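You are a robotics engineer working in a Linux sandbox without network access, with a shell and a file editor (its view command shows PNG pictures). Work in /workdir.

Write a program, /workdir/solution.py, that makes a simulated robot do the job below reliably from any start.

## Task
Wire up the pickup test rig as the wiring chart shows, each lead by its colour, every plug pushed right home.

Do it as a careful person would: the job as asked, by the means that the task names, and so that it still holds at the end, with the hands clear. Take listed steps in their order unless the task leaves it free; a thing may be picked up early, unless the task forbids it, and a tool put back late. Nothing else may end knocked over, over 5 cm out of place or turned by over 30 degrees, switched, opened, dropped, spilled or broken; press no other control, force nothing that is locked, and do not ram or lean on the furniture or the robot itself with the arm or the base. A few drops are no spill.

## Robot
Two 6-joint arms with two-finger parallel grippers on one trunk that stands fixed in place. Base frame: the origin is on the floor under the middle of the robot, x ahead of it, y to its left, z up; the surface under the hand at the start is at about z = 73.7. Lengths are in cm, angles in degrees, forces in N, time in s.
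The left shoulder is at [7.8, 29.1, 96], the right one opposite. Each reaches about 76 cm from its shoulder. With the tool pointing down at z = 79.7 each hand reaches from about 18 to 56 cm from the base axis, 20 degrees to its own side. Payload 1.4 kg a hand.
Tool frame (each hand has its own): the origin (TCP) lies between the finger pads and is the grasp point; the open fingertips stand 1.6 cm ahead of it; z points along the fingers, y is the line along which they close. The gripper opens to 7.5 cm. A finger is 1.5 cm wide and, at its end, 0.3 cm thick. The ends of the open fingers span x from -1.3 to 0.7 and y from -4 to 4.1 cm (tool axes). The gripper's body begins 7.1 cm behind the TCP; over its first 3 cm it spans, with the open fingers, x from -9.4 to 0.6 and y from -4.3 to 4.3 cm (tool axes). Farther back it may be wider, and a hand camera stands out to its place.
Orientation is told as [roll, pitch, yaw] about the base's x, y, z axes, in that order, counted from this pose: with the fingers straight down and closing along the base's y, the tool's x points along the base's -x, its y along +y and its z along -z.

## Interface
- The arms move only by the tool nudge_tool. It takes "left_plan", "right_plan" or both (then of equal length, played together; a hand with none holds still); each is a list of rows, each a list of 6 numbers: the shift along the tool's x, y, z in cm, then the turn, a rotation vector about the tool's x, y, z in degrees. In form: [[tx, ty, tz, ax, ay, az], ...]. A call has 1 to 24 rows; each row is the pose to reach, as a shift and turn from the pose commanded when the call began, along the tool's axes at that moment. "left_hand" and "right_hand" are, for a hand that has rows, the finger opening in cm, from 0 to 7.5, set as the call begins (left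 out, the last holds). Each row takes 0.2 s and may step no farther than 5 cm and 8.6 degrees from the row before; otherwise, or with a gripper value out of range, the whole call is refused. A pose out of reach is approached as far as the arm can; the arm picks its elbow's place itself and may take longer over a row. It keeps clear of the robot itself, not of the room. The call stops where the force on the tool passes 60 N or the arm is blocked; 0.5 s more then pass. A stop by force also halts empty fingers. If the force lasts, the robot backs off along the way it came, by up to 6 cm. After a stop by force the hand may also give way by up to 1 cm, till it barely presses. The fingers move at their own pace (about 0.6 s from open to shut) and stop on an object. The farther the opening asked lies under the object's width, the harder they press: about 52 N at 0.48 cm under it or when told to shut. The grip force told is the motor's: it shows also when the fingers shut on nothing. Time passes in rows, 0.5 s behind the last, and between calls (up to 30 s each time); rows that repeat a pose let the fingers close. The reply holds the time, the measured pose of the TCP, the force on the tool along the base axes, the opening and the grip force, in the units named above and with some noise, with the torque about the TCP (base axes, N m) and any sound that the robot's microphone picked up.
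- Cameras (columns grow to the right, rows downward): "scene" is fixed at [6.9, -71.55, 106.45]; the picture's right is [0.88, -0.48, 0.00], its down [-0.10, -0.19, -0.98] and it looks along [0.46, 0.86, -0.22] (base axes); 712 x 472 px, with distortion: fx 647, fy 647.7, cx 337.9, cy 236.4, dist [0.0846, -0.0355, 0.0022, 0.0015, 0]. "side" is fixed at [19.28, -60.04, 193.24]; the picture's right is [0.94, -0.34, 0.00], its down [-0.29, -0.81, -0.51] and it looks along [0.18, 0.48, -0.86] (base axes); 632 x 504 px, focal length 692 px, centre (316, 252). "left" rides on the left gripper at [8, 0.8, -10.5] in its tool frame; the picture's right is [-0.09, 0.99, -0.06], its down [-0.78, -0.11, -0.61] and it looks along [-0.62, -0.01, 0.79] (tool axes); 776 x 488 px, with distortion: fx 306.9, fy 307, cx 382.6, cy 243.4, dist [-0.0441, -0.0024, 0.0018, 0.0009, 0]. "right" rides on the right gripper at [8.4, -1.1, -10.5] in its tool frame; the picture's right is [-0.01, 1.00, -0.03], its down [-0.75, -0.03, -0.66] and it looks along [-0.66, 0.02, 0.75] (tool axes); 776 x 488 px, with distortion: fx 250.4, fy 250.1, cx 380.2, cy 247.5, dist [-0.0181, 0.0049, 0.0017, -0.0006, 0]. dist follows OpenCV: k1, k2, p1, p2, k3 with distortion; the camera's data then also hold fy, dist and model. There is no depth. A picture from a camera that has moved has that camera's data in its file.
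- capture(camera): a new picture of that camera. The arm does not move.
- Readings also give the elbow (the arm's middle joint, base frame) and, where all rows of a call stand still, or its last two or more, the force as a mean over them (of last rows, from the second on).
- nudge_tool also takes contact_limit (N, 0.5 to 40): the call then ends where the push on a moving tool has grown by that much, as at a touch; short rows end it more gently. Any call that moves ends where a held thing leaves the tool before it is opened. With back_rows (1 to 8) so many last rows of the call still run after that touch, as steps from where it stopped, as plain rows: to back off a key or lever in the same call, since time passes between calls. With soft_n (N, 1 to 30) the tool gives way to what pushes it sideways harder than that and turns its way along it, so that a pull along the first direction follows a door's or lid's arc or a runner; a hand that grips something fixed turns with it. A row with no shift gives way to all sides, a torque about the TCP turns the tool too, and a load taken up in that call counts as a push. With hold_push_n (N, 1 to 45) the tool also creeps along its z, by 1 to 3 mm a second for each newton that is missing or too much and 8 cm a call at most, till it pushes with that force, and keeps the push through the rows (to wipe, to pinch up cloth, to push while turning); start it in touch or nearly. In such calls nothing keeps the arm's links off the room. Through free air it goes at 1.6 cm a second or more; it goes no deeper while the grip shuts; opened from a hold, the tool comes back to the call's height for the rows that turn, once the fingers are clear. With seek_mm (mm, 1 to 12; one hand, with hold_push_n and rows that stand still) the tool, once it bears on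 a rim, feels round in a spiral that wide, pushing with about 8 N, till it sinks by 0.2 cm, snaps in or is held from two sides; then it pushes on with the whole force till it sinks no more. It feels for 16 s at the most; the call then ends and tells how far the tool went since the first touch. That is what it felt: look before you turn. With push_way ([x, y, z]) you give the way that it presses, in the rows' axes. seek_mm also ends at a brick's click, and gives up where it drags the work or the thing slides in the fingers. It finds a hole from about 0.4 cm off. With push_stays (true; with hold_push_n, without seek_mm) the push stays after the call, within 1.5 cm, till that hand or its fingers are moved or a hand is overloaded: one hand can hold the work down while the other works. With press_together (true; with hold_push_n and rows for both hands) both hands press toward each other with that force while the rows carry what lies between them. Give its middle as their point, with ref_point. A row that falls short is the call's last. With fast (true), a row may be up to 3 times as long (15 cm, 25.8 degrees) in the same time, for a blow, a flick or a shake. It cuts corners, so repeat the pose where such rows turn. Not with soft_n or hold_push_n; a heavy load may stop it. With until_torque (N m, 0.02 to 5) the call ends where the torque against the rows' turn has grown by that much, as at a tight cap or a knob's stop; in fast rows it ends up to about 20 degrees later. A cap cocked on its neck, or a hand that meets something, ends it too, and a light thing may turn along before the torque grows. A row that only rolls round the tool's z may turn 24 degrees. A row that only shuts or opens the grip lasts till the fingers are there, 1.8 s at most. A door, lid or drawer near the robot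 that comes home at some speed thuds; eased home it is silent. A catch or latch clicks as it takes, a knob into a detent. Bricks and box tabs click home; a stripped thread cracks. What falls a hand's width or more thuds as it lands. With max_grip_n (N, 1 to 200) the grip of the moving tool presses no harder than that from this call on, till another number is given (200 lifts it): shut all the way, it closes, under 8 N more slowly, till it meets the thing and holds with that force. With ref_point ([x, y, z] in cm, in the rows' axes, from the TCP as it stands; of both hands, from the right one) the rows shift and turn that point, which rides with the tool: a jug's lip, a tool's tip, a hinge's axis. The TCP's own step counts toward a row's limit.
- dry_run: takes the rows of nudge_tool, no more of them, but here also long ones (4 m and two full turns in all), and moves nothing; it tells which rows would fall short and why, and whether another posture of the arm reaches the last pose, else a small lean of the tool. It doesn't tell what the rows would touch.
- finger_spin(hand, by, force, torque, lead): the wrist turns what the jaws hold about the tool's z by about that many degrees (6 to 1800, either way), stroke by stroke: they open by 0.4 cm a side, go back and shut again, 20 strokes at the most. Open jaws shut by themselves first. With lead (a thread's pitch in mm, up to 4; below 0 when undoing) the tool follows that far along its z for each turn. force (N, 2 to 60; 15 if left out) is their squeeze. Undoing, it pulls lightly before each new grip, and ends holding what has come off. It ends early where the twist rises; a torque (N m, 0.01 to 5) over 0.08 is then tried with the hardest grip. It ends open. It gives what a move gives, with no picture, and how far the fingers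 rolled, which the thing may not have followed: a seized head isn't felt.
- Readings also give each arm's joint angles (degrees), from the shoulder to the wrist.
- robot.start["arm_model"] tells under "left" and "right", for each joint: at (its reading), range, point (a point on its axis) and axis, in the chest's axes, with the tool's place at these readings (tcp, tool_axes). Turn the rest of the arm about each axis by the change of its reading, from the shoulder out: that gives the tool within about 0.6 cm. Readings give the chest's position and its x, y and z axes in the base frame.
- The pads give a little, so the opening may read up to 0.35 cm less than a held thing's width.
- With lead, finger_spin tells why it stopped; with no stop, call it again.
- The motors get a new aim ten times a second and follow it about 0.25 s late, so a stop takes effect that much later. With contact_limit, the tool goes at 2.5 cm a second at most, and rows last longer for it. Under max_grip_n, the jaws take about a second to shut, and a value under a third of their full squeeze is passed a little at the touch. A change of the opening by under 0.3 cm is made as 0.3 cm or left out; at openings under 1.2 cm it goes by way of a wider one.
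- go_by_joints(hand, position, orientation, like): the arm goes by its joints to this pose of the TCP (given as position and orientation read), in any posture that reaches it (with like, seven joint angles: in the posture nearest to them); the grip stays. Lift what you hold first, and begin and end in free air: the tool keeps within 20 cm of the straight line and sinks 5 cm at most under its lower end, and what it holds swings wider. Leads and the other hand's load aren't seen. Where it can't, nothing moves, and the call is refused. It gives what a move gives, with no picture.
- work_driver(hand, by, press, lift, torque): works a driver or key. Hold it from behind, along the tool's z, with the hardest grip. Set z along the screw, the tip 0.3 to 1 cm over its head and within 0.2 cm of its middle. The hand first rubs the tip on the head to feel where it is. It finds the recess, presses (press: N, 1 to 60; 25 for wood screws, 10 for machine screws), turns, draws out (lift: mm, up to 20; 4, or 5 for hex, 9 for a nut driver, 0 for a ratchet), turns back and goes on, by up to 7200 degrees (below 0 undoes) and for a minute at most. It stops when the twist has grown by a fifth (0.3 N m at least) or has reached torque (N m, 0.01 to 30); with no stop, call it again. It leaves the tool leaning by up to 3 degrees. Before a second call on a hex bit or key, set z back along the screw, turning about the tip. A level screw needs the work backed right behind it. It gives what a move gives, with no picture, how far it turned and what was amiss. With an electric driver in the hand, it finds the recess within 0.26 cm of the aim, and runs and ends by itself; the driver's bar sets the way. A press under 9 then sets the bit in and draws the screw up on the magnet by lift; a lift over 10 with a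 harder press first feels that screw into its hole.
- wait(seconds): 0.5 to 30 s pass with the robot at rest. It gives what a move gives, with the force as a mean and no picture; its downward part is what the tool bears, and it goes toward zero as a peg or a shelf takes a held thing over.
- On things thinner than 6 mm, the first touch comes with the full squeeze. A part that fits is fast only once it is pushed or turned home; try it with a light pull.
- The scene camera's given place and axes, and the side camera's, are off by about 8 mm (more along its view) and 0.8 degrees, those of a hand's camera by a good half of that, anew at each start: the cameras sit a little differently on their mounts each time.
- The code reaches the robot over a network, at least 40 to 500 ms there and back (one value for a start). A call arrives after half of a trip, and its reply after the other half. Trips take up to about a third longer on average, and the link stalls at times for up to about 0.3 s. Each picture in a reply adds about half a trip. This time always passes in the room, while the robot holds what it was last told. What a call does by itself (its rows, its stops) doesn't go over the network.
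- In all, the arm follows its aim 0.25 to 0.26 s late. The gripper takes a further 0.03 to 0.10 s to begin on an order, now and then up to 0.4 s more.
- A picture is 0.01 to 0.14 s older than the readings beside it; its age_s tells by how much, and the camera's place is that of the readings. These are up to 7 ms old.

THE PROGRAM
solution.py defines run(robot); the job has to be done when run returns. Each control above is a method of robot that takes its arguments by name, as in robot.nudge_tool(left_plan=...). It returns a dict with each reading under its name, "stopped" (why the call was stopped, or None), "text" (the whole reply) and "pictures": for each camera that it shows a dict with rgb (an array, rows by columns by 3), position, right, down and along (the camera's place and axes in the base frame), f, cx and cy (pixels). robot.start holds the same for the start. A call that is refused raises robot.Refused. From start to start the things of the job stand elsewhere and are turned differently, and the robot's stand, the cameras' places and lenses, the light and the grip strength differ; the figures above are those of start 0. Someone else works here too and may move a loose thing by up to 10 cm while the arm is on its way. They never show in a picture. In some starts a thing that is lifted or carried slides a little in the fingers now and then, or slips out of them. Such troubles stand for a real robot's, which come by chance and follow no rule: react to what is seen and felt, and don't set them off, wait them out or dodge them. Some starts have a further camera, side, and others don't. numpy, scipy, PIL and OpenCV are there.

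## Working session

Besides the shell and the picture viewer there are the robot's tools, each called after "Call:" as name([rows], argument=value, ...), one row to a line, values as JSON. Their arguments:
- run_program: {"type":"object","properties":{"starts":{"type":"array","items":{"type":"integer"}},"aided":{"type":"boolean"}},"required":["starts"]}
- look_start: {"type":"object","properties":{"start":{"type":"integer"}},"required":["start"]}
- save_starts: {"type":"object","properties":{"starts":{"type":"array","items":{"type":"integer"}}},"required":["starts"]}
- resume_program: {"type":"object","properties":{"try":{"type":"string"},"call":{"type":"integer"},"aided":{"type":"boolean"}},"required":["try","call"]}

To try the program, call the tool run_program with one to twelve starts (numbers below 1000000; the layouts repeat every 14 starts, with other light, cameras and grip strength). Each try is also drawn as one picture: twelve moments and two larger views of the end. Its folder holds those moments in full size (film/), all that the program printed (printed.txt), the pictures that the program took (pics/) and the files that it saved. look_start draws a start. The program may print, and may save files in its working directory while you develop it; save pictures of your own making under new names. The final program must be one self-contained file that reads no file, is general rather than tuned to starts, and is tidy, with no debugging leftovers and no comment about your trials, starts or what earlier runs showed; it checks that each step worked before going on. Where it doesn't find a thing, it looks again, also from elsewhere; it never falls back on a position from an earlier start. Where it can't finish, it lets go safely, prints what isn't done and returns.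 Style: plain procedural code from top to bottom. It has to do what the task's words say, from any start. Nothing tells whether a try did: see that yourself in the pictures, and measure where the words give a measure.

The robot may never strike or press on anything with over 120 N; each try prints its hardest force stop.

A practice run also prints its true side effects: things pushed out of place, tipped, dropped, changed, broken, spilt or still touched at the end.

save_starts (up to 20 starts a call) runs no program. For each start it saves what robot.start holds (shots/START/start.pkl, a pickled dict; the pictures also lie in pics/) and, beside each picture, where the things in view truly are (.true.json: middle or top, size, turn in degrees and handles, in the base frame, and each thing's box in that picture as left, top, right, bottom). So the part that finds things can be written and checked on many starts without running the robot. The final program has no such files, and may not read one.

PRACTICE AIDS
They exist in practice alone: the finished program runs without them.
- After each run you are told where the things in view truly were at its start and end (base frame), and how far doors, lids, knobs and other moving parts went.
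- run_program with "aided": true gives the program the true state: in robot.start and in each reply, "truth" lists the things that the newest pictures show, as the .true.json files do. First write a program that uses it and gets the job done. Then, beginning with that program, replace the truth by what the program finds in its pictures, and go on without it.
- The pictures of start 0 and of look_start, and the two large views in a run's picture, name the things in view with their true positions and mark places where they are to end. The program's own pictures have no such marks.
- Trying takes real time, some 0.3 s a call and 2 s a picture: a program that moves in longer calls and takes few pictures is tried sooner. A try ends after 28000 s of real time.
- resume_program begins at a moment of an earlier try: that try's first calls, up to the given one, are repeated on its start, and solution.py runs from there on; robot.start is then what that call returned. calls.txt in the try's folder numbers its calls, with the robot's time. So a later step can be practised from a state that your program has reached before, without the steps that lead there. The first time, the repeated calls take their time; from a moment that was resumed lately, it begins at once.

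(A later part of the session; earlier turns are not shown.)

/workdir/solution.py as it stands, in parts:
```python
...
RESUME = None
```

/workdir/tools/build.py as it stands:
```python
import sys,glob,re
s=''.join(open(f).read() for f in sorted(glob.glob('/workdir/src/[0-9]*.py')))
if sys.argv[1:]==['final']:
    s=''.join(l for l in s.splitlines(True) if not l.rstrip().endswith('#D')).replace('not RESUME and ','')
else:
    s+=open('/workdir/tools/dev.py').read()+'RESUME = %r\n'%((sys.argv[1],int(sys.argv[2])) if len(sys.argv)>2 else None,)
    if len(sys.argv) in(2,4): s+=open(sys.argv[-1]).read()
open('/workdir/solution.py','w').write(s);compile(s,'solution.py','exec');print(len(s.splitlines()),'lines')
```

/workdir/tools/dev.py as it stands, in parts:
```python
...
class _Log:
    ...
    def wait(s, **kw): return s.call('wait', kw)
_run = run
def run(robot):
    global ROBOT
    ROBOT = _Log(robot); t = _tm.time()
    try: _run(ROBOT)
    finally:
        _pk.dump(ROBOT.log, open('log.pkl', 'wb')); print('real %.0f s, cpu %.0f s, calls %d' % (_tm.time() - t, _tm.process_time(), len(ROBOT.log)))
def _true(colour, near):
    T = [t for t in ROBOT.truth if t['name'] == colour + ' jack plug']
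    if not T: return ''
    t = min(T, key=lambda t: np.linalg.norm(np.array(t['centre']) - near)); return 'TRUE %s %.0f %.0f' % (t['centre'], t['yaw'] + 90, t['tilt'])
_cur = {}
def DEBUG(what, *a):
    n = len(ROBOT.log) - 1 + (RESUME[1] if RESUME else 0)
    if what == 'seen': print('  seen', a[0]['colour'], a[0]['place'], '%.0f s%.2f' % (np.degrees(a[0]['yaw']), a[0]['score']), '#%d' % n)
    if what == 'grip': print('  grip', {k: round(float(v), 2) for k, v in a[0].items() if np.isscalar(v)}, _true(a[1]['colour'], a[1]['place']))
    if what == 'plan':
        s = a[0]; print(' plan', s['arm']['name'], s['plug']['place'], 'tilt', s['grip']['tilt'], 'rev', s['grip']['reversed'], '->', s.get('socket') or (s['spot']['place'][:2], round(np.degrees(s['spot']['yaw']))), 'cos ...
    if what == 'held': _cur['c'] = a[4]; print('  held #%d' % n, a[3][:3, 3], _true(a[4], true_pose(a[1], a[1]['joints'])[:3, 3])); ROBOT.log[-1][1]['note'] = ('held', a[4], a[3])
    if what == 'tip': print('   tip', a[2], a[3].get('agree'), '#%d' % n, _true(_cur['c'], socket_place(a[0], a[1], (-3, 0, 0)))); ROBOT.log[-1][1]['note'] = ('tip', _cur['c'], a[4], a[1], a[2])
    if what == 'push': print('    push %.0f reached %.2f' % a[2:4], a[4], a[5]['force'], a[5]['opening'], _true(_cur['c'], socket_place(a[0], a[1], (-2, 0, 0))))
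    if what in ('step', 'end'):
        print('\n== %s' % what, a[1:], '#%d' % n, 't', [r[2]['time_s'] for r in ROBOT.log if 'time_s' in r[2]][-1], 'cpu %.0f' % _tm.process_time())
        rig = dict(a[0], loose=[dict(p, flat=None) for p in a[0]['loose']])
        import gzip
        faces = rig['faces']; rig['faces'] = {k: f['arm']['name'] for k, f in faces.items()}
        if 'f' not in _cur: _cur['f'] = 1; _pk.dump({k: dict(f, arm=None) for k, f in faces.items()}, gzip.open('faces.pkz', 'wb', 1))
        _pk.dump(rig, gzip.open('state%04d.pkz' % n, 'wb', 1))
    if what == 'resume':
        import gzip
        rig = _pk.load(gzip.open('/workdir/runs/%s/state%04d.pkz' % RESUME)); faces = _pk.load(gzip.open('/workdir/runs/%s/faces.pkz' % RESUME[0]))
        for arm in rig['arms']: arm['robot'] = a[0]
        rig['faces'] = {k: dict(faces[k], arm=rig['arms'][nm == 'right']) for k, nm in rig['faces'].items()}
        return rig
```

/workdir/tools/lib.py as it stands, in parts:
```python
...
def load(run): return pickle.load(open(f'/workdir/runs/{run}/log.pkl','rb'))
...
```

Call:
run_program(starts=[0,1,8,10], aided=true)

```text
start 0: the program crashed; ended at 132 s after 103 calls; force stops 0; side effects: none; picture: runs/015_start0/film.png
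truly, at the start (base frame, cm): red lead middle [31.8, 39.2, 74.1]; red jack plug middle [21.1, 37.9, 74.3], turned 91.0 degrees; red jack plug middle [23.0, 42.3, 74.2], turned 79.0 degrees; yellow lead middle [42.3, -24.1, 74.1]; yellow jack plug middle [33.5, -13.1, 74.2], turned 55.0 degrees; yellow jack plug middle [43.2, -10.6, 74.2], turned 9.0 degrees; green lead middle [45.6, -15.2, 74.0]; green jack plug middle [37.1, -1.6, 74.2], turned -116.0 degrees; green jack plug middle [36.6, 1.2, 74.2], turned 39.0 degrees; blue lead middle [38.1, 32.4, 74.5]; blue jack plug middle [30.6, 29.5, 74.4], turned 48.0 degrees; blue jack plug middle [25.2, 32.5, 74.4], turned 107.0 degrees; white lead middle [38.9, 13.9, 74.1]; white jack plug middle [28.0, 18.2, 74.4], turned 61.0 degrees; white jack plug middle [30.1, 21.9, 74.4], turned 60.0 degrees
truly, at the end (base frame, cm): red lead middle [31.8, 39.2, 74.1]; red jack plug middle [21.1, 37.9, 74.3], turned 91.0 degrees; red jack plug middle [23.0, 42.3, 74.2], turned 79.0 degrees; yellow lead middle [42.3, -24.1, 74.1]; yellow jack plug middle [33.5, -13.1, 74.2], turned 55.0 degrees; yellow jack plug middle [43.2, -10.6, 74.2], turned 9.0 degrees; green lead middle [45.6, -15.2, 74.0]; green jack plug middle [37.1, -1.6, 74.2], turned -116.0 degrees; green jack plug middle [36.6, 1.2, 74.2], turned 39.0 degrees; blue lead middle [38.1, 32.4, 74.5]; blue jack plug middle [30.6, 29.5, 74.4], turned 48.0 degrees; blue jack plug middle [25.2, 32.5, 74.4], turned 107.0 degrees; white lead middle [38.9, 13.9, 74.1]; white jack plug middle [28.0, 18.2, 74.4], turned 61.0 degrees; white jack plug middle [30.1, 21.9, 74.4], turned 60.0 degrees; cream pickup box middle [28.1, 60.0, 75.4], turned -69.0 degrees
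47 s0.65 #56
  seen white [28.77 18.39 74.25] 150 s0.62 #56
  seen red [22.79 42.79 74.1 ] 168 s0.89 #56
  seen red [20.95 38.34 74.1 ] 180 s0.88 #56
  seen blue [25.89 33.18 74.25] -163 s0.87 #56
  seen blue [31.16 29.23 74.25] 139 s0.81 #56
  seen white [30.79 21.64 74.25] 152 s0.69 #56
  seen white [28.77 17.85 74.25] 154 s0.60 #56
  seen red [22.71 42.93 74.1 ] 167 s0.32 #56
  seen green [37.25 -1.47 74.1 ] 160 s0.57 #56
  seen green [36.69  1.21 74.1 ] 123 s0.57 #56
  seen green [39.78 60.44 74.1 ] 100 s0.12 #56
  seen blue [25.82 33.24 74.25] -163 s0.88 #56
  seen blue [31.15 29.21 74.25] 138 s0.88 #56
  seen white [30.73 21.62 74.25] 152 s0.79 #56
  seen white [28.65 17.86 74.25] 153 s0.72 #56
  seen yellow [ 33.76 -12.95  74.1 ] 148 s0.96 #56
  seen blue [31.13 29.61 74.25] 136 s0.86 #56
  seen white [28.72 18.37 74.25] 150 s0.71 #56
  seen white [30.79 22.11 74.25] 149 s0.70 #56
rig look right 10 0.11043220761066053 [54.82  5.62 77.77  4.85]
  view 7 0.15  view 6 0.16  view 6 0.27  view 7 0.6  view 7 0.21  view 6 0.23  view 4 0.12  seen green [37.13 -1.39 74.16] 151 s0.77 #103
  seen green [36.49  1.21 74.16] 122 s0.57 #103
  seen yellow [ 33.54 -12.66  74.16] 143 s0.53 #103
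  seen yellow [ 33.45 -12.61  74.16] 144 s0.95 #103
  seen green [37.15 -0.94 74.16] 148 s0.58 #103
  seen green [36.4   1.69 74.16] 123 s0.52 #103
  seen yellow [ 33.52 -12.86  74.16] 145 s0.99 #103
  seen yellow [ 43.01 -10.38  74.16] 99 s0.98 #103
  seen green [40.28 -3.41 74.16] -45 s0.50 #103
  seen white [30.9  22.32 74.31] 141 s0.55 #103
  seen white [28.72 18.54 74.31] 145 s0.41 #103

== step ('red', 0) #103 t 131.7 cpu 24
real 143 s, cpu 24 s, calls 104
Traceback (most recent call last):
  File "solution.py", line 1233, in run
    try: _run(ROBOT)
         ~~~~^^^^^^^
  File "solution.py", line 1205, in run
    wire_lead(rig, colour, ends)
    ~~~~~~~~~^^^^^^^^^^^^^^^^^^^
  File "solution.py", line 1171, in wire_lead
    DEBUG("step", rig, colour, attempt)  #D
    ~~~~~^^^^^^^^^^^^^^^^^^^^^^^^^^^^^^
  File "solution.py", line 1256, in DEBUG
    _pk.dump(rig, gzip.open('state%04d.pkz' % n, 'wb', 1))
    ~~~~~~~~^^^^^^^^^^^^^^^^^^^^^^^^^^^^^^^^^^^^^^^^^^^^^^
_pickle.PicklingError: Can't pickle <class '<run_path>._Log'>: import of module '<run_path>' failed

start 1: the program crashed; ended at 116 s after 97 calls; force stops 0; side effects: none; picture: runs/015_start1/film.png
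truly, at the start (base frame, cm): red lead middle [32.2, 42.2, 75.2]; red jack plug middle [22.5, 38.4, 75.2], turned 98.0 degrees; red jack plug middle [22.4, 42.7, 75.2], turned 100.0 degrees; yellow lead middle [24.5, -10.6, 75.0]; yellow jack plug middle [22.5, -0.9, 75.2], turned -67.0 degrees; yellow jack plug middle [27.4, 4.7, 75.2], turned 6.0 degrees; green lead middle [31.6, -24.5, 74.9]; green jack plug middle [22.7, -6.8, 75.2], turned -119.0 degrees; green jack plug middle [35.8, -8.9, 75.2], turned 1.0 degrees; blue lead middle [36.4, 29.0, 75.4]; blue jack plug middle [22.2, 28.2, 75.3], turned 90.0 degrees; blue jack plug middle [29.8, 36.1, 75.3], turned 81.0 degrees; white lead middle [35.6, 25.5, 75.3]; white jack plug middle [25.7, 18.2, 75.3], turned 119.0 degrees; white jack plug middle [24.0, 24.5, 75.3], turned 103.0 degrees; cream pickup box middle [30.6, 59.3, 76.3], turned -53.0 degrees
truly, at the end (base frame, cm): red lead middle [32.2, 42.2, 75.2]; red jack plug middle [22.5, 38.4, 75.2], turned 98.0 degrees; red jack plug middle [22.4, 42.7, 75.2], turned 100.0 degrees; yellow lead middle [24.5, -10.6, 75.0]; yellow jack plug middle [22.5, -0.9, 75.2], turned -67.0 degrees; yellow jack plug middle [27.4, 4.7, 75.2], turned 6.0 degrees; green lead middle [31.6, -24.5, 74.9]; green jack plug middle [22.7, -6.8, 75.2], turned -119.0 degrees; green jack plug middle [35.8, -8.9, 75.2], turned 1.0 degrees; blue lead middle [36.4, 29.0, 75.4]; blue jack plug middle [22.2, 28.2, 75.3], turned 90.0 degrees; blue jack plug middle [29.8, 36.1, 75.3], turned 81.0 degrees; white lead middle [35.6, 25.5, 75.3]; white jack plug middle [25.7, 18.2, 75.3], turned 119.0 degrees; white jack plug middle [24.0, 24.5, 75.3], turned 103.0 degrees; cream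 pickup box middle [30.6, 59.3, 76.3], turned -53.0 degrees
75.21] -166 s0.73 #53
  seen white [26.33 18.6  75.21] -148 s0.67 #53
  seen red [22.6  43.12 75.06] -173 s0.75 #53
  seen red [22.59 38.71 75.06] -176 s0.74 #53
  seen yellow [26.98  4.35 75.06] 95 s0.91 #53
  seen blue [30.75 36.1  75.21] 170 s0.86 #53
  seen blue [23.   28.31 75.21] 180 s0.78 #53
  seen white [24.75 24.77 75.21] -168 s0.87 #53
  seen white [26.21 18.61 75.21] -151 s0.75 #53
  seen yellow [27.06  4.71 75.06] 95 s0.95 #53
  seen yellow [21.74 -0.83 75.06] 23 s0.95 #53
  seen yellow [ 25.11 -20.06  75.06] -19 s0.20 #53
  seen green [22.24 -6.86 75.06] 154 s0.72 #53
  seen green [35.34 -9.   75.06] 89 s0.68 #53
  seen blue [30.79 36.56 75.21] 168 s0.81 #53
  seen white [26.27 19.16 75.21] -153 s0.76 #53
  seen white [24.81 25.45 75.21] -173 s0.27 #53
rig look right 9 0.13609757956092514 [49.18  1.8  78.71 -2.97]
  view 4 0.13  view 7 0.19  view 4 0.38  view 6 0.38  view 6 0.39  view 7 0.33  view 7 0.35  view 4 0.21  seen yellow [22.04 -0.63 75.12] 24 s0.91 #97
  seen green [35.59 -9.03 75.12] 89 s0.76 #97
  seen green [22.67 -6.67 75.12] 150 s0.55 #97
  seen white [26.32 19.44 75.27] -157 s0.52 #97
  seen green [35.6  -8.52 75.12] 89 s0.65 #97
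  seen yellow [27.14  5.54 75.12] 96 s0.83 #97
  seen yellow [21.83  0.08 75.12] 25 s0.74 #97
  seen green [35.6  -8.56 75.12] 90 s0.74 #97
  seen green [22.48 -5.95 75.12] 147 s0.28 #97
  seen yellow [27.32  5.07 75.12] 95 s0.93 #97
  seen yellow [22.05 -0.44 75.12] 24 s0.89 #97
  seen green [35.7  -8.89 75.12] 90 s0.81 #97
  seen green [22.67 -6.47 75.12] 150 s0.63 #97
  seen white [26.41 19.78 75.27] -158 s0.48 #97

== step ('red', 0) #97 t 115.8 cpu 23
real 137 s, cpu 23 s, calls 98
Traceback (most recent call last):
  File "solution.py", line 1233, in run
    try: _run(ROBOT)
         ~~~~^^^^^^^
  File "solution.py", line 1205, in run
    wire_lead(rig, colour, ends)
    ~~~~~~~~~^^^^^^^^^^^^^^^^^^^
  File "solution.py", line 1171, in wire_lead
    DEBUG("step", rig, colour, attempt)  #D
    ~~~~~^^^^^^^^^^^^^^^^^^^^^^^^^^^^^^
  File "solution.py", line 1256, in DEBUG
    _pk.dump(rig, gzip.open('state%04d.pkz' % n, 'wb', 1))
    ~~~~~~~~^^^^^^^^^^^^^^^^^^^^^^^^^^^^^^^^^^^^^^^^^^^^^^
_pickle.PicklingError: Can't pickle <class '<run_path>._Log'>: import of module '<run_path>' failed

start 8: the program crashed; ended at 119 s after 97 calls; force stops 0; side effects: none; picture: runs/015_start8/film.png
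truly, at the start (base frame, cm): red lead middle [36.7, 53.8, 75.4]; red jack plug middle [28.1, 50.4, 75.3], turned 94.0 degrees; red jack plug middle [26.3, 52.7, 75.3], turned 99.0 degrees; yellow lead middle [39.6, -4.0, 75.0]; yellow jack plug middle [29.6, 6.2, 75.3], turned 30.0 degrees; yellow jack plug middle [33.1, 8.1, 75.3], turned 34.0 degrees; green lead middle [27.2, -4.6, 75.0]; green jack plug middle [19.8, 11.9, 75.3], turned -136.0 degrees; green jack plug middle [18.9, 6.5, 75.3], turned -29.0 degrees; blue lead middle [35.4, 39.6, 76.2]; blue jack plug middle [31.9, 42.2, 75.5], turned -77.0 degrees; blue jack plug middle [24.2, 45.9, 75.4], turned -158.0 degrees; white lead middle [35.5, 25.1, 75.3]; white jack plug middle [25.3, 23.7, 75.4], turned 68.0 degrees; white jack plug middle [23.3, 31.3, 75.4], turned 77.0 degrees
truly, at the end (base frame, cm): red lead middle [36.7, 53.8, 75.4]; red jack plug middle [28.1, 50.4, 75.3], turned 94.0 degrees; red jack plug middle [26.3, 52.7, 75.3], turned 99.0 degrees; yellow lead middle [39.6, -4.0, 75.0]; yellow jack plug middle [29.6, 6.2, 75.3], turned 30.0 degrees; yellow jack plug middle [33.1, 8.1, 75.3], turned 34.0 degrees; green lead middle [27.2, -4.6, 75.0]; green jack plug middle [19.8, 11.9, 75.3], turned -136.0 degrees; green jack plug middle [18.9, 6.5, 75.3], turned -29.0 degrees; blue lead middle [35.4, 39.6, 76.2]; blue jack plug middle [31.9, 42.2, 75.5], turned -77.0 degrees; blue jack plug middle [24.2, 45.9, 75.4], turned -158.0 degrees; white lead middle [35.5, 25.1, 75.3]; white jack plug middle [25.3, 23.7, 75.4], turned 68.0 degrees; white jack plug middle [23.3, 31.3, 75.4], turned 77.0 degrees; cream pickup box middle [32.1, 66.5, 76.4], turned -68.0 degrees
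53
  seen blue [32.8  43.41 75.34] -161 s0.71 #53
  seen white [26.17 23.98 75.34] 155 s0.78 #53
  seen white [24.21 31.95 75.34] 162 s0.68 #53
  seen red [26.11 52.93 75.19] -173 s0.82 #53
  seen yellow [32.97  7.85 75.19] 124 s0.84 #53
  seen yellow [29.51  5.78 75.19] 121 s0.62 #53
  seen green [19.65 11.12 75.19] 135 s0.76 #53
  seen blue [24.25 45.07 75.34] 114 s0.86 #53
  seen blue [32.52 42.61 75.34] -158 s0.57 #53
  seen white [23.97 30.95 75.34] 168 s0.91 #53
  seen white [26.   23.11 75.34] 161 s0.87 #53
  seen red [28.13 50.78 75.19] -180 s0.78 #53
  seen red [26.2  53.24 75.19] -174 s0.76 #53
  seen yellow [32.98  7.84 75.19] 124 s0.94 #53
  seen yellow [29.44  5.84 75.19] 121 s0.93 #53
  seen green [19.41 11.28 75.19] 138 s0.26 #53
  seen blue [24.19 45.4  75.34] 114 s0.85 #53
  seen blue [32.64 42.76 75.34] -160 s0.80 #53
  seen white [25.91 23.26 75.34] 159 s0.94 #53
  seen white [23.88 31.16 75.34] 167 s0.90 #53
  seen yellow [29.57  6.16 75.19] 121 s0.96 #53
  seen yellow [33.12  8.12 75.19] 124 s0.95 #53
  seen green [18.37  6.31 75.19] 61 s0.84 #53
  seen green [19.52 11.86 75.19] 135 s0.52 #53
  seen blue [32.71 43.39 75.34] -163 s0.69 #53
  seen white [26.02 23.91 75.34] 156 s0.77 #53
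rig look right 8 0.15036170856219594 [48.69 10.09 78.92 -3.68]
  view 6 0.35  view 5 0.23  view 5 0.48  view 5 0.31  view 4 0.42  view 4 0.47  seen green [18.75  6.25 75.23] 61 s0.77 #97
  seen green [19.84 11.65 75.23] 132 s0.49 #97
  seen white [26.43 23.59 75.38] 144 s0.52 #97
  seen yellow [33.16  7.86 75.23] 123 s0.44 #97
  seen green [18.76  6.46 75.23] 63 s0.73 #97

== step ('red', 0) #97 t 118.7 cpu 19
real 133 s, cpu 19 s, calls 98
Traceback (most recent call last):
  File "solution.py", line 1233, in run
    try: _run(ROBOT)
         ~~~~^^^^^^^
  File "solution.py", line 1205, in run
    wire_lead(rig, colour, ends)
    ~~~~~~~~~^^^^^^^^^^^^^^^^^^^
  File "solution.py", line 1171, in wire_lead
    DEBUG("step", rig, colour, attempt)  #D
    ~~~~~^^^^^^^^^^^^^^^^^^^^^^^^^^^^^^
  File "solution.py", line 1256, in DEBUG
    _pk.dump(rig, gzip.open('state%04d.pkz' % n, 'wb', 1))
    ~~~~~~~~^^^^^^^^^^^^^^^^^^^^^^^^^^^^^^^^^^^^^^^^^^^^^^
_pickle.PicklingError: Can't pickle <class '<run_path>._Log'>: import of module '<run_path>' failed

start 10: the program crashed; ended at 124 s after 100 calls; force stops 0; side effects: none; picture: runs/015_start10/film.png
truly, at the start (base frame, cm): red lead middle [40.4, 18.2, 73.8]; red jack plug middle [30.6, 16.1, 73.9], turned 91.0 degrees; red jack plug middle [30.6, 20.1, 73.9], turned 92.0 degrees; yellow lead middle [29.5, -26.8, 73.7]; yellow jack plug middle [32.8, -13.2, 73.9], turned -22.0 degrees; yellow jack plug middle [36.5, -14.7, 73.9], turned -22.0 degrees; green lead middle [26.5, -48.5, 73.4]; green jack plug middle [27.8, -31.1, 74.0], turned -106.0 degrees; green jack plug middle [31.8, -31.0, 73.9], turned 173.0 degrees; blue lead middle [47.9, 25.4, 74.0]; blue jack plug middle [46.1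, 25.3, 74.1], turned 19.0 degrees; blue jack plug middle [34.7, 33.6, 74.1], turned 41.0 degrees; white lead middle [50.7, 7.3, 74.7]; white jack plug middle [39.5, 13.4, 74.1], turned -124.0 degrees; white jack plug middle [41.9, 10.1, 74.1], turned 77.0 degrees; cream pickup box middle [38.1, 48.4, 75.2], turned -64.0 degrees
truly, at the end (base frame, cm): red lead middle [40.4, 18.2, 73.8]; red jack plug middle [30.6, 16.1, 73.9], turned 91.0 degrees; red jack plug middle [30.6, 20.1, 73.9], turned 92.0 degrees; yellow lead middle [29.5, -26.8, 73.7]; yellow jack plug middle [32.8, -13.2, 73.9], turned -22.0 degrees; yellow jack plug middle [36.5, -14.7, 73.9], turned -22.0 degrees; green lead middle [26.5, -48.5, 73.4]; green jack plug middle [27.8, -31.1, 74.0], turned -106.0 degrees; green jack plug middle [31.8, -31.0, 73.9], turned 173.0 degrees; blue lead middle [47.9, 25.4, 74.0]; blue jack plug middle [46.1, 25.3, 74.1], turned 19.0 degrees; white lead middle [50.7, 7.3, 74.7]; white jack plug middle [39.5, 13.4, 74.1], turned -124.0 degrees; white jack plug middle [41.9, 10.1, 74.1], turned 77.0 degrees; teal pickup box middle [50.6, 47.6, 75.2], turned -142.0 degrees; brown carton back bottom flap middle [42.5, 72.5, 74.5], turned to 0.0 degrees (shut 90.0, open 0.0)
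truly, parts that move: brown carton back bottom flap turns from 90 (shut) to 0 (open) degrees: 0 at the start, 0 to 0 on the way, 0 at the end
een red [31.21 15.66 73.82] 179 s0.89 #44
  seen red [31.23 19.72 73.82] 179 s0.83 #44
  seen yellow [ 33.52 -13.84  73.82] 69 s0.85 #44
  seen yellow [ 37.25 -15.21  73.82] 69 s0.82 #44
  seen blue [46.77 24.19 73.97] 107 s0.87 #44
  seen blue [35.52 32.68 73.97] 128 s0.87 #44
  seen white [40.92 12.61 73.97] 147 s0.79 #44
  seen white [43.43  9.65 73.97] 167 s0.70 #44
rig look right 10 0.10931778495583279 [ 54.37 -10.15  77.48  -3.59]
  view 5 0.11  view 4 0.43  view 7 0.14  view 7 0.4  view 4 0.24  view 4 0.41  view 7 0.43  view 7 0.46  view 8 0.31  view 7 0.3  view 7 0.56  view 7 0.34  view 5 0.32  seen red [30.69 19.62 73.92] 172 s0.29 #100
  seen yellow [ 32.61 -13.84  73.92] 68 s0.87 #100
  seen green [ 27.86 -31.96  73.92] 92 s0.75 #100
  seen green [ 31.86 -31.73  73.92] 91 s0.65 #100
  seen yellow [ 32.77 -13.54  73.92] 69 s0.82 #100
  seen yellow [ 36.47 -15.12  73.92] 68 s0.79 #100
  seen green [ 27.88 -31.66  73.92] 91 s0.73 #100
  seen green [ 31.88 -31.57  73.92] 90 s0.37 #100
  seen yellow [ 32.69 -13.45  73.92] 70 s0.85 #100
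  seen yellow [ 36.43 -15.    73.92] 69 s0.85 #100
  seen green [ 31.84 -31.38  73.92] 92 s0.81 #100
  seen green [ 27.83 -31.55  73.92] 92 s0.79 #100
  seen red [30.75 15.8  73.92] 173 s0.56 #100
  seen red [30.82 19.81 73.92] 176 s0.44 #100
  seen yellow [ 32.62 -13.76  73.92] 69 s0.93 #100
  seen yellow [ 36.37 -15.26  73.92] 69 s0.91 #100
  seen green [ 27.74 -31.95  73.92] 92 s0.77 #100
  seen green [ 31.78 -31.72  73.92] 92 s0.75 #100
  seen blue [46.15 23.73 74.07] 105 s0.67 #100
  seen white [40.38 12.65 74.07] 140 s0.43 #100

== step ('red', 0) #100 t 123.9 cpu 26
real 138 s, cpu 26 s, calls 101
Traceback (most recent call last):
  File "solution.py", line 1233, in run
    try: _run(ROBOT)
         ~~~~^^^^^^^
  File "solution.py", line 1205, in run
    wire_lead(rig, colour, ends)
    ~~~~~~~~~^^^^^^^^^^^^^^^^^^^
  File "solution.py", line 1171, in wire_lead
    DEBUG("step", rig, colour, attempt)  #D
    ~~~~~^^^^^^^^^^^^^^^^^^^^^^^^^^^^^^
  File "solution.py", line 1256, in DEBUG
    _pk.dump(rig, gzip.open('state%04d.pkz' % n, 'wb', 1))
    ~~~~~~~~^^^^^^^^^^^^^^^^^^^^^^^^^^^^^^^^^^^^^^^^^^^^^^
_pickle.PicklingError: Can't pickle <class '<run_path>._Log'>: import of module '<run_path>' failed
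```

```bash
cd /workdir && python3 - <<'E'
s=open('tools/dev.py').read()
s=s.replace("""_run = run
def run(robot):
    global ROBOT
    ROBOT = _Log(robot); t = _tm.time()
    try: _run(ROBOT)
    finally:
        _pk.dump(ROBOT.log, open('log.pkl', 'wb')); print('real %.0f s, cpu %.0f s, calls %d' % (_tm.time() - t, _tm.process_time(), len(ROBOT.log)))
""","""_run = run
_print = print
_dbg = []
def print(*a, **k):
    if not _dbg: _dbg.append(open('dbg.txt', 'w'))
    _print(*a, **k, file=_dbg[0], flush=True)
    if a and str(a[0]).startswith(('PLUGGED', 'Not', 'All', 'real')): _print(*a, end='; ')
def run(robot):
    global ROBOT
    ROBOT = _Log(robot); t = _tm.time()
    try: _run(ROBOT)
    except Exception: print(_tb.format_exc()); _print('CRASH', _tb.format_exc()[-600:])
    finally:
        _pk.dump(ROBOT.log, open('log.pkl', 'wb')); print('real %.0f s, cpu %.0f s, calls %d' % (_tm.time() - t, _tm.process_time(), len(ROBOT.log)))
""")
s=s.replace("""        _pk.dump(rig, gzip.open('state%04d.pkz' % n, 'wb', 1))
""","""        for arm in rig['arms']: arm['robot'] = None
        with gzip.open('state%04d.pkz' % n, 'wb', 1) as f: _pk.dump(rig, f)
        for arm in rig['arms']: arm['robot'] = ROBOT
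""")
s=s.replace("""if 'f' not in _cur: _cur['f'] = 1; _pk.dump({k: dict(f, arm=None) for k, f in faces.items()}, gzip.open('faces.pkz', 'wb', 1))""",
"""if 'f' not in _cur:
            _cur['f'] = 1
            with gzip.open('faces.pkz', 'wb', 1) as f: _pk.dump({k: dict(f, arm=None) for k, f in faces.items()}, f)""")
s=s.replace("""rig = _pk.load(gzip.open('/workdir/runs/%s/state%04d.pkz' % RESUME)); faces = _pk.load(gzip.open('/workdir/runs/%s/faces.pkz' % RESUME[0]))""",
"""import base64
        rig, faces = [_pk.loads(gzip.decompress(base64.b64decode(b))) for b in BLOBS]""")
open('tools/dev.py','w').write(s)
s=open('tools/build.py').read()
s=s.replace("""    if len(sys.argv) in(2,4)""","""    if len(sys.argv)>2:
        import base64
        s+='BLOBS = %r\\n'%[base64.b64encode(open('/workdir/runs/%s/%s'%(sys.argv[1],f),'rb').read()) for f in ('state%04d.pkz'%int(sys.argv[2]),'faces.pkz')]
    if len(sys.argv) in(2,4)""")
open('tools/build.py','w').write(s)
E
python3 tools/build.py; ls runs/015_start0; tail -3 runs/015_start0/calls.txt | cut -c1-200; df -h . | tail -1
```

```text
1275 lines
calls.txt
faces.pkz
film
film.png
log.pkl
pics
printed.txt
solution.py
state0103.pkz
101 129.7 s dry_run
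102 131.7 s nudge_tool
103 131.9 s capture
/dev/vda        252G  3.0G   79G   4% /
```

Call:
run_program(starts=[0,1,8,10], aided=true)

```text
start 0: the program ran to its end; ended at 7569 s after 4344 calls; force stops 7, the hardest at 79 N; side effects: none; picture: runs/016_start0/film.png
truly, at the start (base frame, cm): red lead middle [31.8, 39.2, 74.1]; red jack plug middle [21.1, 37.9, 74.3], turned 91.0 degrees; red jack plug middle [23.0, 42.3, 74.2], turned 79.0 degrees; yellow lead middle [42.3, -24.1, 74.1]; yellow jack plug middle [33.5, -13.1, 74.2], turned 55.0 degrees; yellow jack plug middle [43.2, -10.6, 74.2], turned 9.0 degrees; green lead middle [45.6, -15.2, 74.0]; green jack plug middle [37.1, -1.6, 74.2], turned -116.0 degrees; green jack plug middle [36.6, 1.2, 74.2], turned 39.0 degrees; blue lead middle [38.1, 32.4, 74.5]; blue jack plug middle [30.6, 29.5, 74.4], turned 48.0 degrees; blue jack plug middle [25.2, 32.5, 74.4], turned 107.0 degrees; white lead middle [38.9, 13.9, 74.1]; white jack plug middle [28.0, 18.2, 74.4], turned 61.0 degrees; white jack plug middle [30.1, 21.9, 74.4], turned 60.0 degrees
truly, at the end (base frame, cm): red lead middle [43.4, 19.7, 76.9]; red jack plug middle [52.1, 14.2, 77.8], turned -82.0 degrees; red jack plug middle [51.4, 26.3, 77.8], turned -83.0 degrees; yellow lead middle [49.5, -7.0, 76.7]; yellow jack plug middle [52.8, 9.7, 77.9], turned -84.0 degrees; yellow jack plug middle [49.7, -10.9, 74.4], turned -145.0 degrees; green lead middle [48.4, 11.0, 77.2]; green jack plug middle [50.2, 38.2, 77.9], turned -84.0 degrees; green jack plug middle [53.4, 5.0, 77.9], turned -84.0 degrees; blue lead middle [50.5, -10.2, 75.9]; blue jack plug middle [54.8, -10.8, 77.9], turned -85.0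 degrees; blue jack plug middle [54.4, -0.8, 77.9], turned -84.0 degrees; white lead middle [46.9, -27.2, 75.2]; white jack plug middle [55.4, -16.2, 77.9], turned -84.0 degrees; white jack plug middle [48.3, -38.3, 74.4], turned 63.0 degrees; cream pickup box middle [28.1, 60.0, 75.4], turned -69.0 degrees
PLUGGED red NECK; PLUGGED yellow B; PLUGGED green C; PLUGGED green BRIDGE; PLUGGED blue selector OUT; real 12122 s, cpu 230 s, calls 4345;

start 1: the program ran to its end; ended at 1454 s after 1188 calls; force stops 2, the hardest at 72 N; side effects: none; picture: runs/016_start1/film.png
truly, at the start (base frame, cm): red lead middle [32.2, 42.2, 75.2]; red jack plug middle [22.5, 38.4, 75.2], turned 98.0 degrees; red jack plug middle [22.4, 42.7, 75.2], turned 100.0 degrees; yellow lead middle [24.5, -10.6, 75.0]; yellow jack plug middle [22.5, -0.9, 75.2], turned -67.0 degrees; yellow jack plug middle [27.4, 4.7, 75.2], turned 6.0 degrees; green lead middle [31.6, -24.5, 74.9]; green jack plug middle [22.7, -6.8, 75.2], turned -119.0 degrees; green jack plug middle [35.8, -8.9, 75.2], turned 1.0 degrees; blue lead middle [36.4, 29.0, 75.4]; blue jack plug middle [22.2, 28.2, 75.3], turned 90.0 degrees; blue jack plug middle [29.8, 36.1, 75.3], turned 81.0 degrees; white lead middle [35.6, 25.5, 75.3]; white jack plug middle [25.7, 18.2, 75.3], turned 119.0 degrees; white jack plug middle [24.0, 24.5, 75.3], turned 103.0 degrees; cream pickup box middle [30.6, 59.3, 76.3], turned -53.0 degrees
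truly, at the end (base frame, cm): red lead middle [38.3, 22.2, 75.8]; red jack plug middle [29.3, 35.7, 75.2], turned -153.0 degrees; red jack plug middle [48.4, 11.1, 78.8], turned -94.0 degrees; yellow lead middle [40.8, 11.5, 76.7]; yellow jack plug middle [49.4, 29.1, 78.8], turned -93.0 degrees; yellow jack plug middle [48.1, 6.4, 78.8], turned -93.0 degrees; green lead middle [31.4, -25.2, 74.9]; green jack plug middle [22.5, -7.1, 75.2], turned -138.0 degrees; green jack plug middle [38.1, -8.7, 75.2], turned -15.0 degrees; blue lead middle [39.5, -7.0, 77.2]; blue jack plug middle [48.0, -4.2, 78.8], turned -93.0 degrees; blue jack plug middle [46.3, -14.1, 78.8], turned -83.0 degrees; white lead middle [29.4, -14.6, 76.0]; white jack plug middle [41.7, -12.6, 75.3], turned -157.0 degrees; white jack plug middle [23.8, -30.9, 75.3], turned 9.0 degrees; cream pickup box middle [30.6, 59.3, 76.3], turned -53.0 degrees
PLUGGED red A; PLUGGED yellow B; PLUGGED yellow MIDDLE; PLUGGED blue selector OUT; real 2126 s, cpu 114 s, calls 1189;

start 8: the program ran to its end; ended at 2818 s after 1791 calls; force stops 1, the hardest at 60 N; side effects: none; picture: runs/016_start8/film.png
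truly, at the start (base frame, cm): red lead middle [36.7, 53.8, 75.4]; red jack plug middle [28.1, 50.4, 75.3], turned 94.0 degrees; red jack plug middle [26.3, 52.7, 75.3], turned 99.0 degrees; yellow lead middle [39.6, -4.0, 75.0]; yellow jack plug middle [29.6, 6.2, 75.3], turned 30.0 degrees; yellow jack plug middle [33.1, 8.1, 75.3], turned 34.0 degrees; green lead middle [27.2, -4.6, 75.0]; green jack plug middle [19.8, 11.9, 75.3], turned -136.0 degrees; green jack plug middle [18.9, 6.5, 75.3], turned -29.0 degrees; blue lead middle [35.4, 39.6, 76.2]; blue jack plug middle [31.9, 42.2, 75.5], turned -77.0 degrees; blue jack plug middle [24.2, 45.9, 75.4], turned -158.0 degrees; white lead middle [35.5, 25.1, 75.3]; white jack plug middle [25.3, 23.7, 75.4], turned 68.0 degrees; white jack plug middle [23.3, 31.3, 75.4], turned 77.0 degrees
truly, at the end (base frame, cm): red lead middle [41.9, 23.9, 77.2]; red jack plug middle [48.0, 19.2, 78.9], turned -95.0 degrees; red jack plug middle [49.1, 31.2, 78.9], turned 83.0 degrees; yellow lead middle [39.6, 25.1, 76.5]; yellow jack plug middle [47.6, 14.5, 78.9], turned -95.0 degrees; yellow jack plug middle [49.4, 37.2, 78.9], turned -95.0 degrees; green lead middle [26.6, -5.3, 75.0]; green jack plug middle [19.7, 11.8, 75.3], turned -142.0 degrees; green jack plug middle [18.9, 6.3, 75.3], turned -37.0 degrees; blue lead middle [38.1, -1.2, 76.5]; blue jack plug middle [46.4, -6.1, 78.9], turned 85.0 degrees; blue jack plug middle [47.2, 3.9, 78.9], turned 82.0 degrees; white lead middle [35.2, 25.2, 75.1]; white jack plug middle [24.5, 22.9, 75.4], turned 85.0 degrees; white jack plug middle [23.4, 31.1, 75.4], turned 71.0 degrees; cream pickup box middle [32.1, 66.5, 76.4], turned -68.0 degrees
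PLUGGED red NECK; PLUGGED red A; PLUGGED yellow B; PLUGGED blue selector OUT; PLUGGED blue IN; real 4642 s, cpu 133 s, calls 1792;

start 10: the program ran to its end; ended at 3861 s after 2305 calls; force stops 9, the hardest at 86 N; side effects: none; picture: runs/016_start10/film.png
truly, at the start (base frame, cm): red lead middle [40.4, 18.2, 73.8]; red jack plug middle [30.6, 16.1, 73.9], turned 91.0 degrees; red jack plug middle [30.6, 20.1, 73.9], turned 92.0 degrees; yellow lead middle [29.5, -26.8, 73.7]; yellow jack plug middle [32.8, -13.2, 73.9], turned -22.0 degrees; yellow jack plug middle [36.5, -14.7, 73.9], turned -22.0 degrees; green lead middle [26.5, -48.5, 73.4]; green jack plug middle [27.8, -31.1, 74.0], turned -106.0 degrees; green jack plug middle [31.8, -31.0, 73.9], turned 173.0 degrees; blue lead middle [47.9, 25.4, 74.0]; blue jack plug middle [46.1, 25.3, 74.1], turned 19.0 degrees; blue jack plug middle [34.7, 33.6, 74.1], turned 41.0 degrees; white lead middle [50.7, 7.3, 74.7]; white jack plug middle [39.5, 13.4, 74.1], turned -124.0 degrees; white jack plug middle [41.9, 10.1, 74.1], turned 77.0 degrees; cream pickup box middle [38.1, 48.4, 75.2], turned -64.0 degrees
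truly, at the end (base frame, cm): red lead middle [30.8, 13.0, 74.6]; red jack plug middle [39.1, 12.8, 74.2], turned 70.0 degrees; red jack plug middle [36.9, 14.2, 74.0], turned -70.0 degrees; yellow lead middle [46.0, -0.1, 75.8]; yellow jack plug middle [54.2, 17.5, 77.5], turned -91.0 degrees; yellow jack plug middle [53.1, -5.1, 77.6], turned -93.0 degrees; green lead middle [32.1, -14.9, 73.9]; green jack plug middle [40.0, -8.9, 74.0], turned -106.0 degrees; green jack plug middle [52.2, -9.8, 77.5], turned -85.0 degrees; blue lead middle [45.8, -17.3, 76.3]; blue jack plug middle [51.0, -25.6, 77.5], turned 84.0 degrees; blue jack plug middle [51.7, -15.6, 77.6], turned -89.0 degrees; white lead middle [40.6, -35.3, 76.2]; white jack plug middle [49.6, -41.3, 77.5], turned -101.0 degrees; white jack plug middle [50.8, -31.0, 77.6], turned -94.0 degrees; teal pickup box middle [50.6, 47.6, 75.2], turned -142.0 degrees
PLUGGED yellow B; real 6715 s, cpu 158 s, calls 2306;
```

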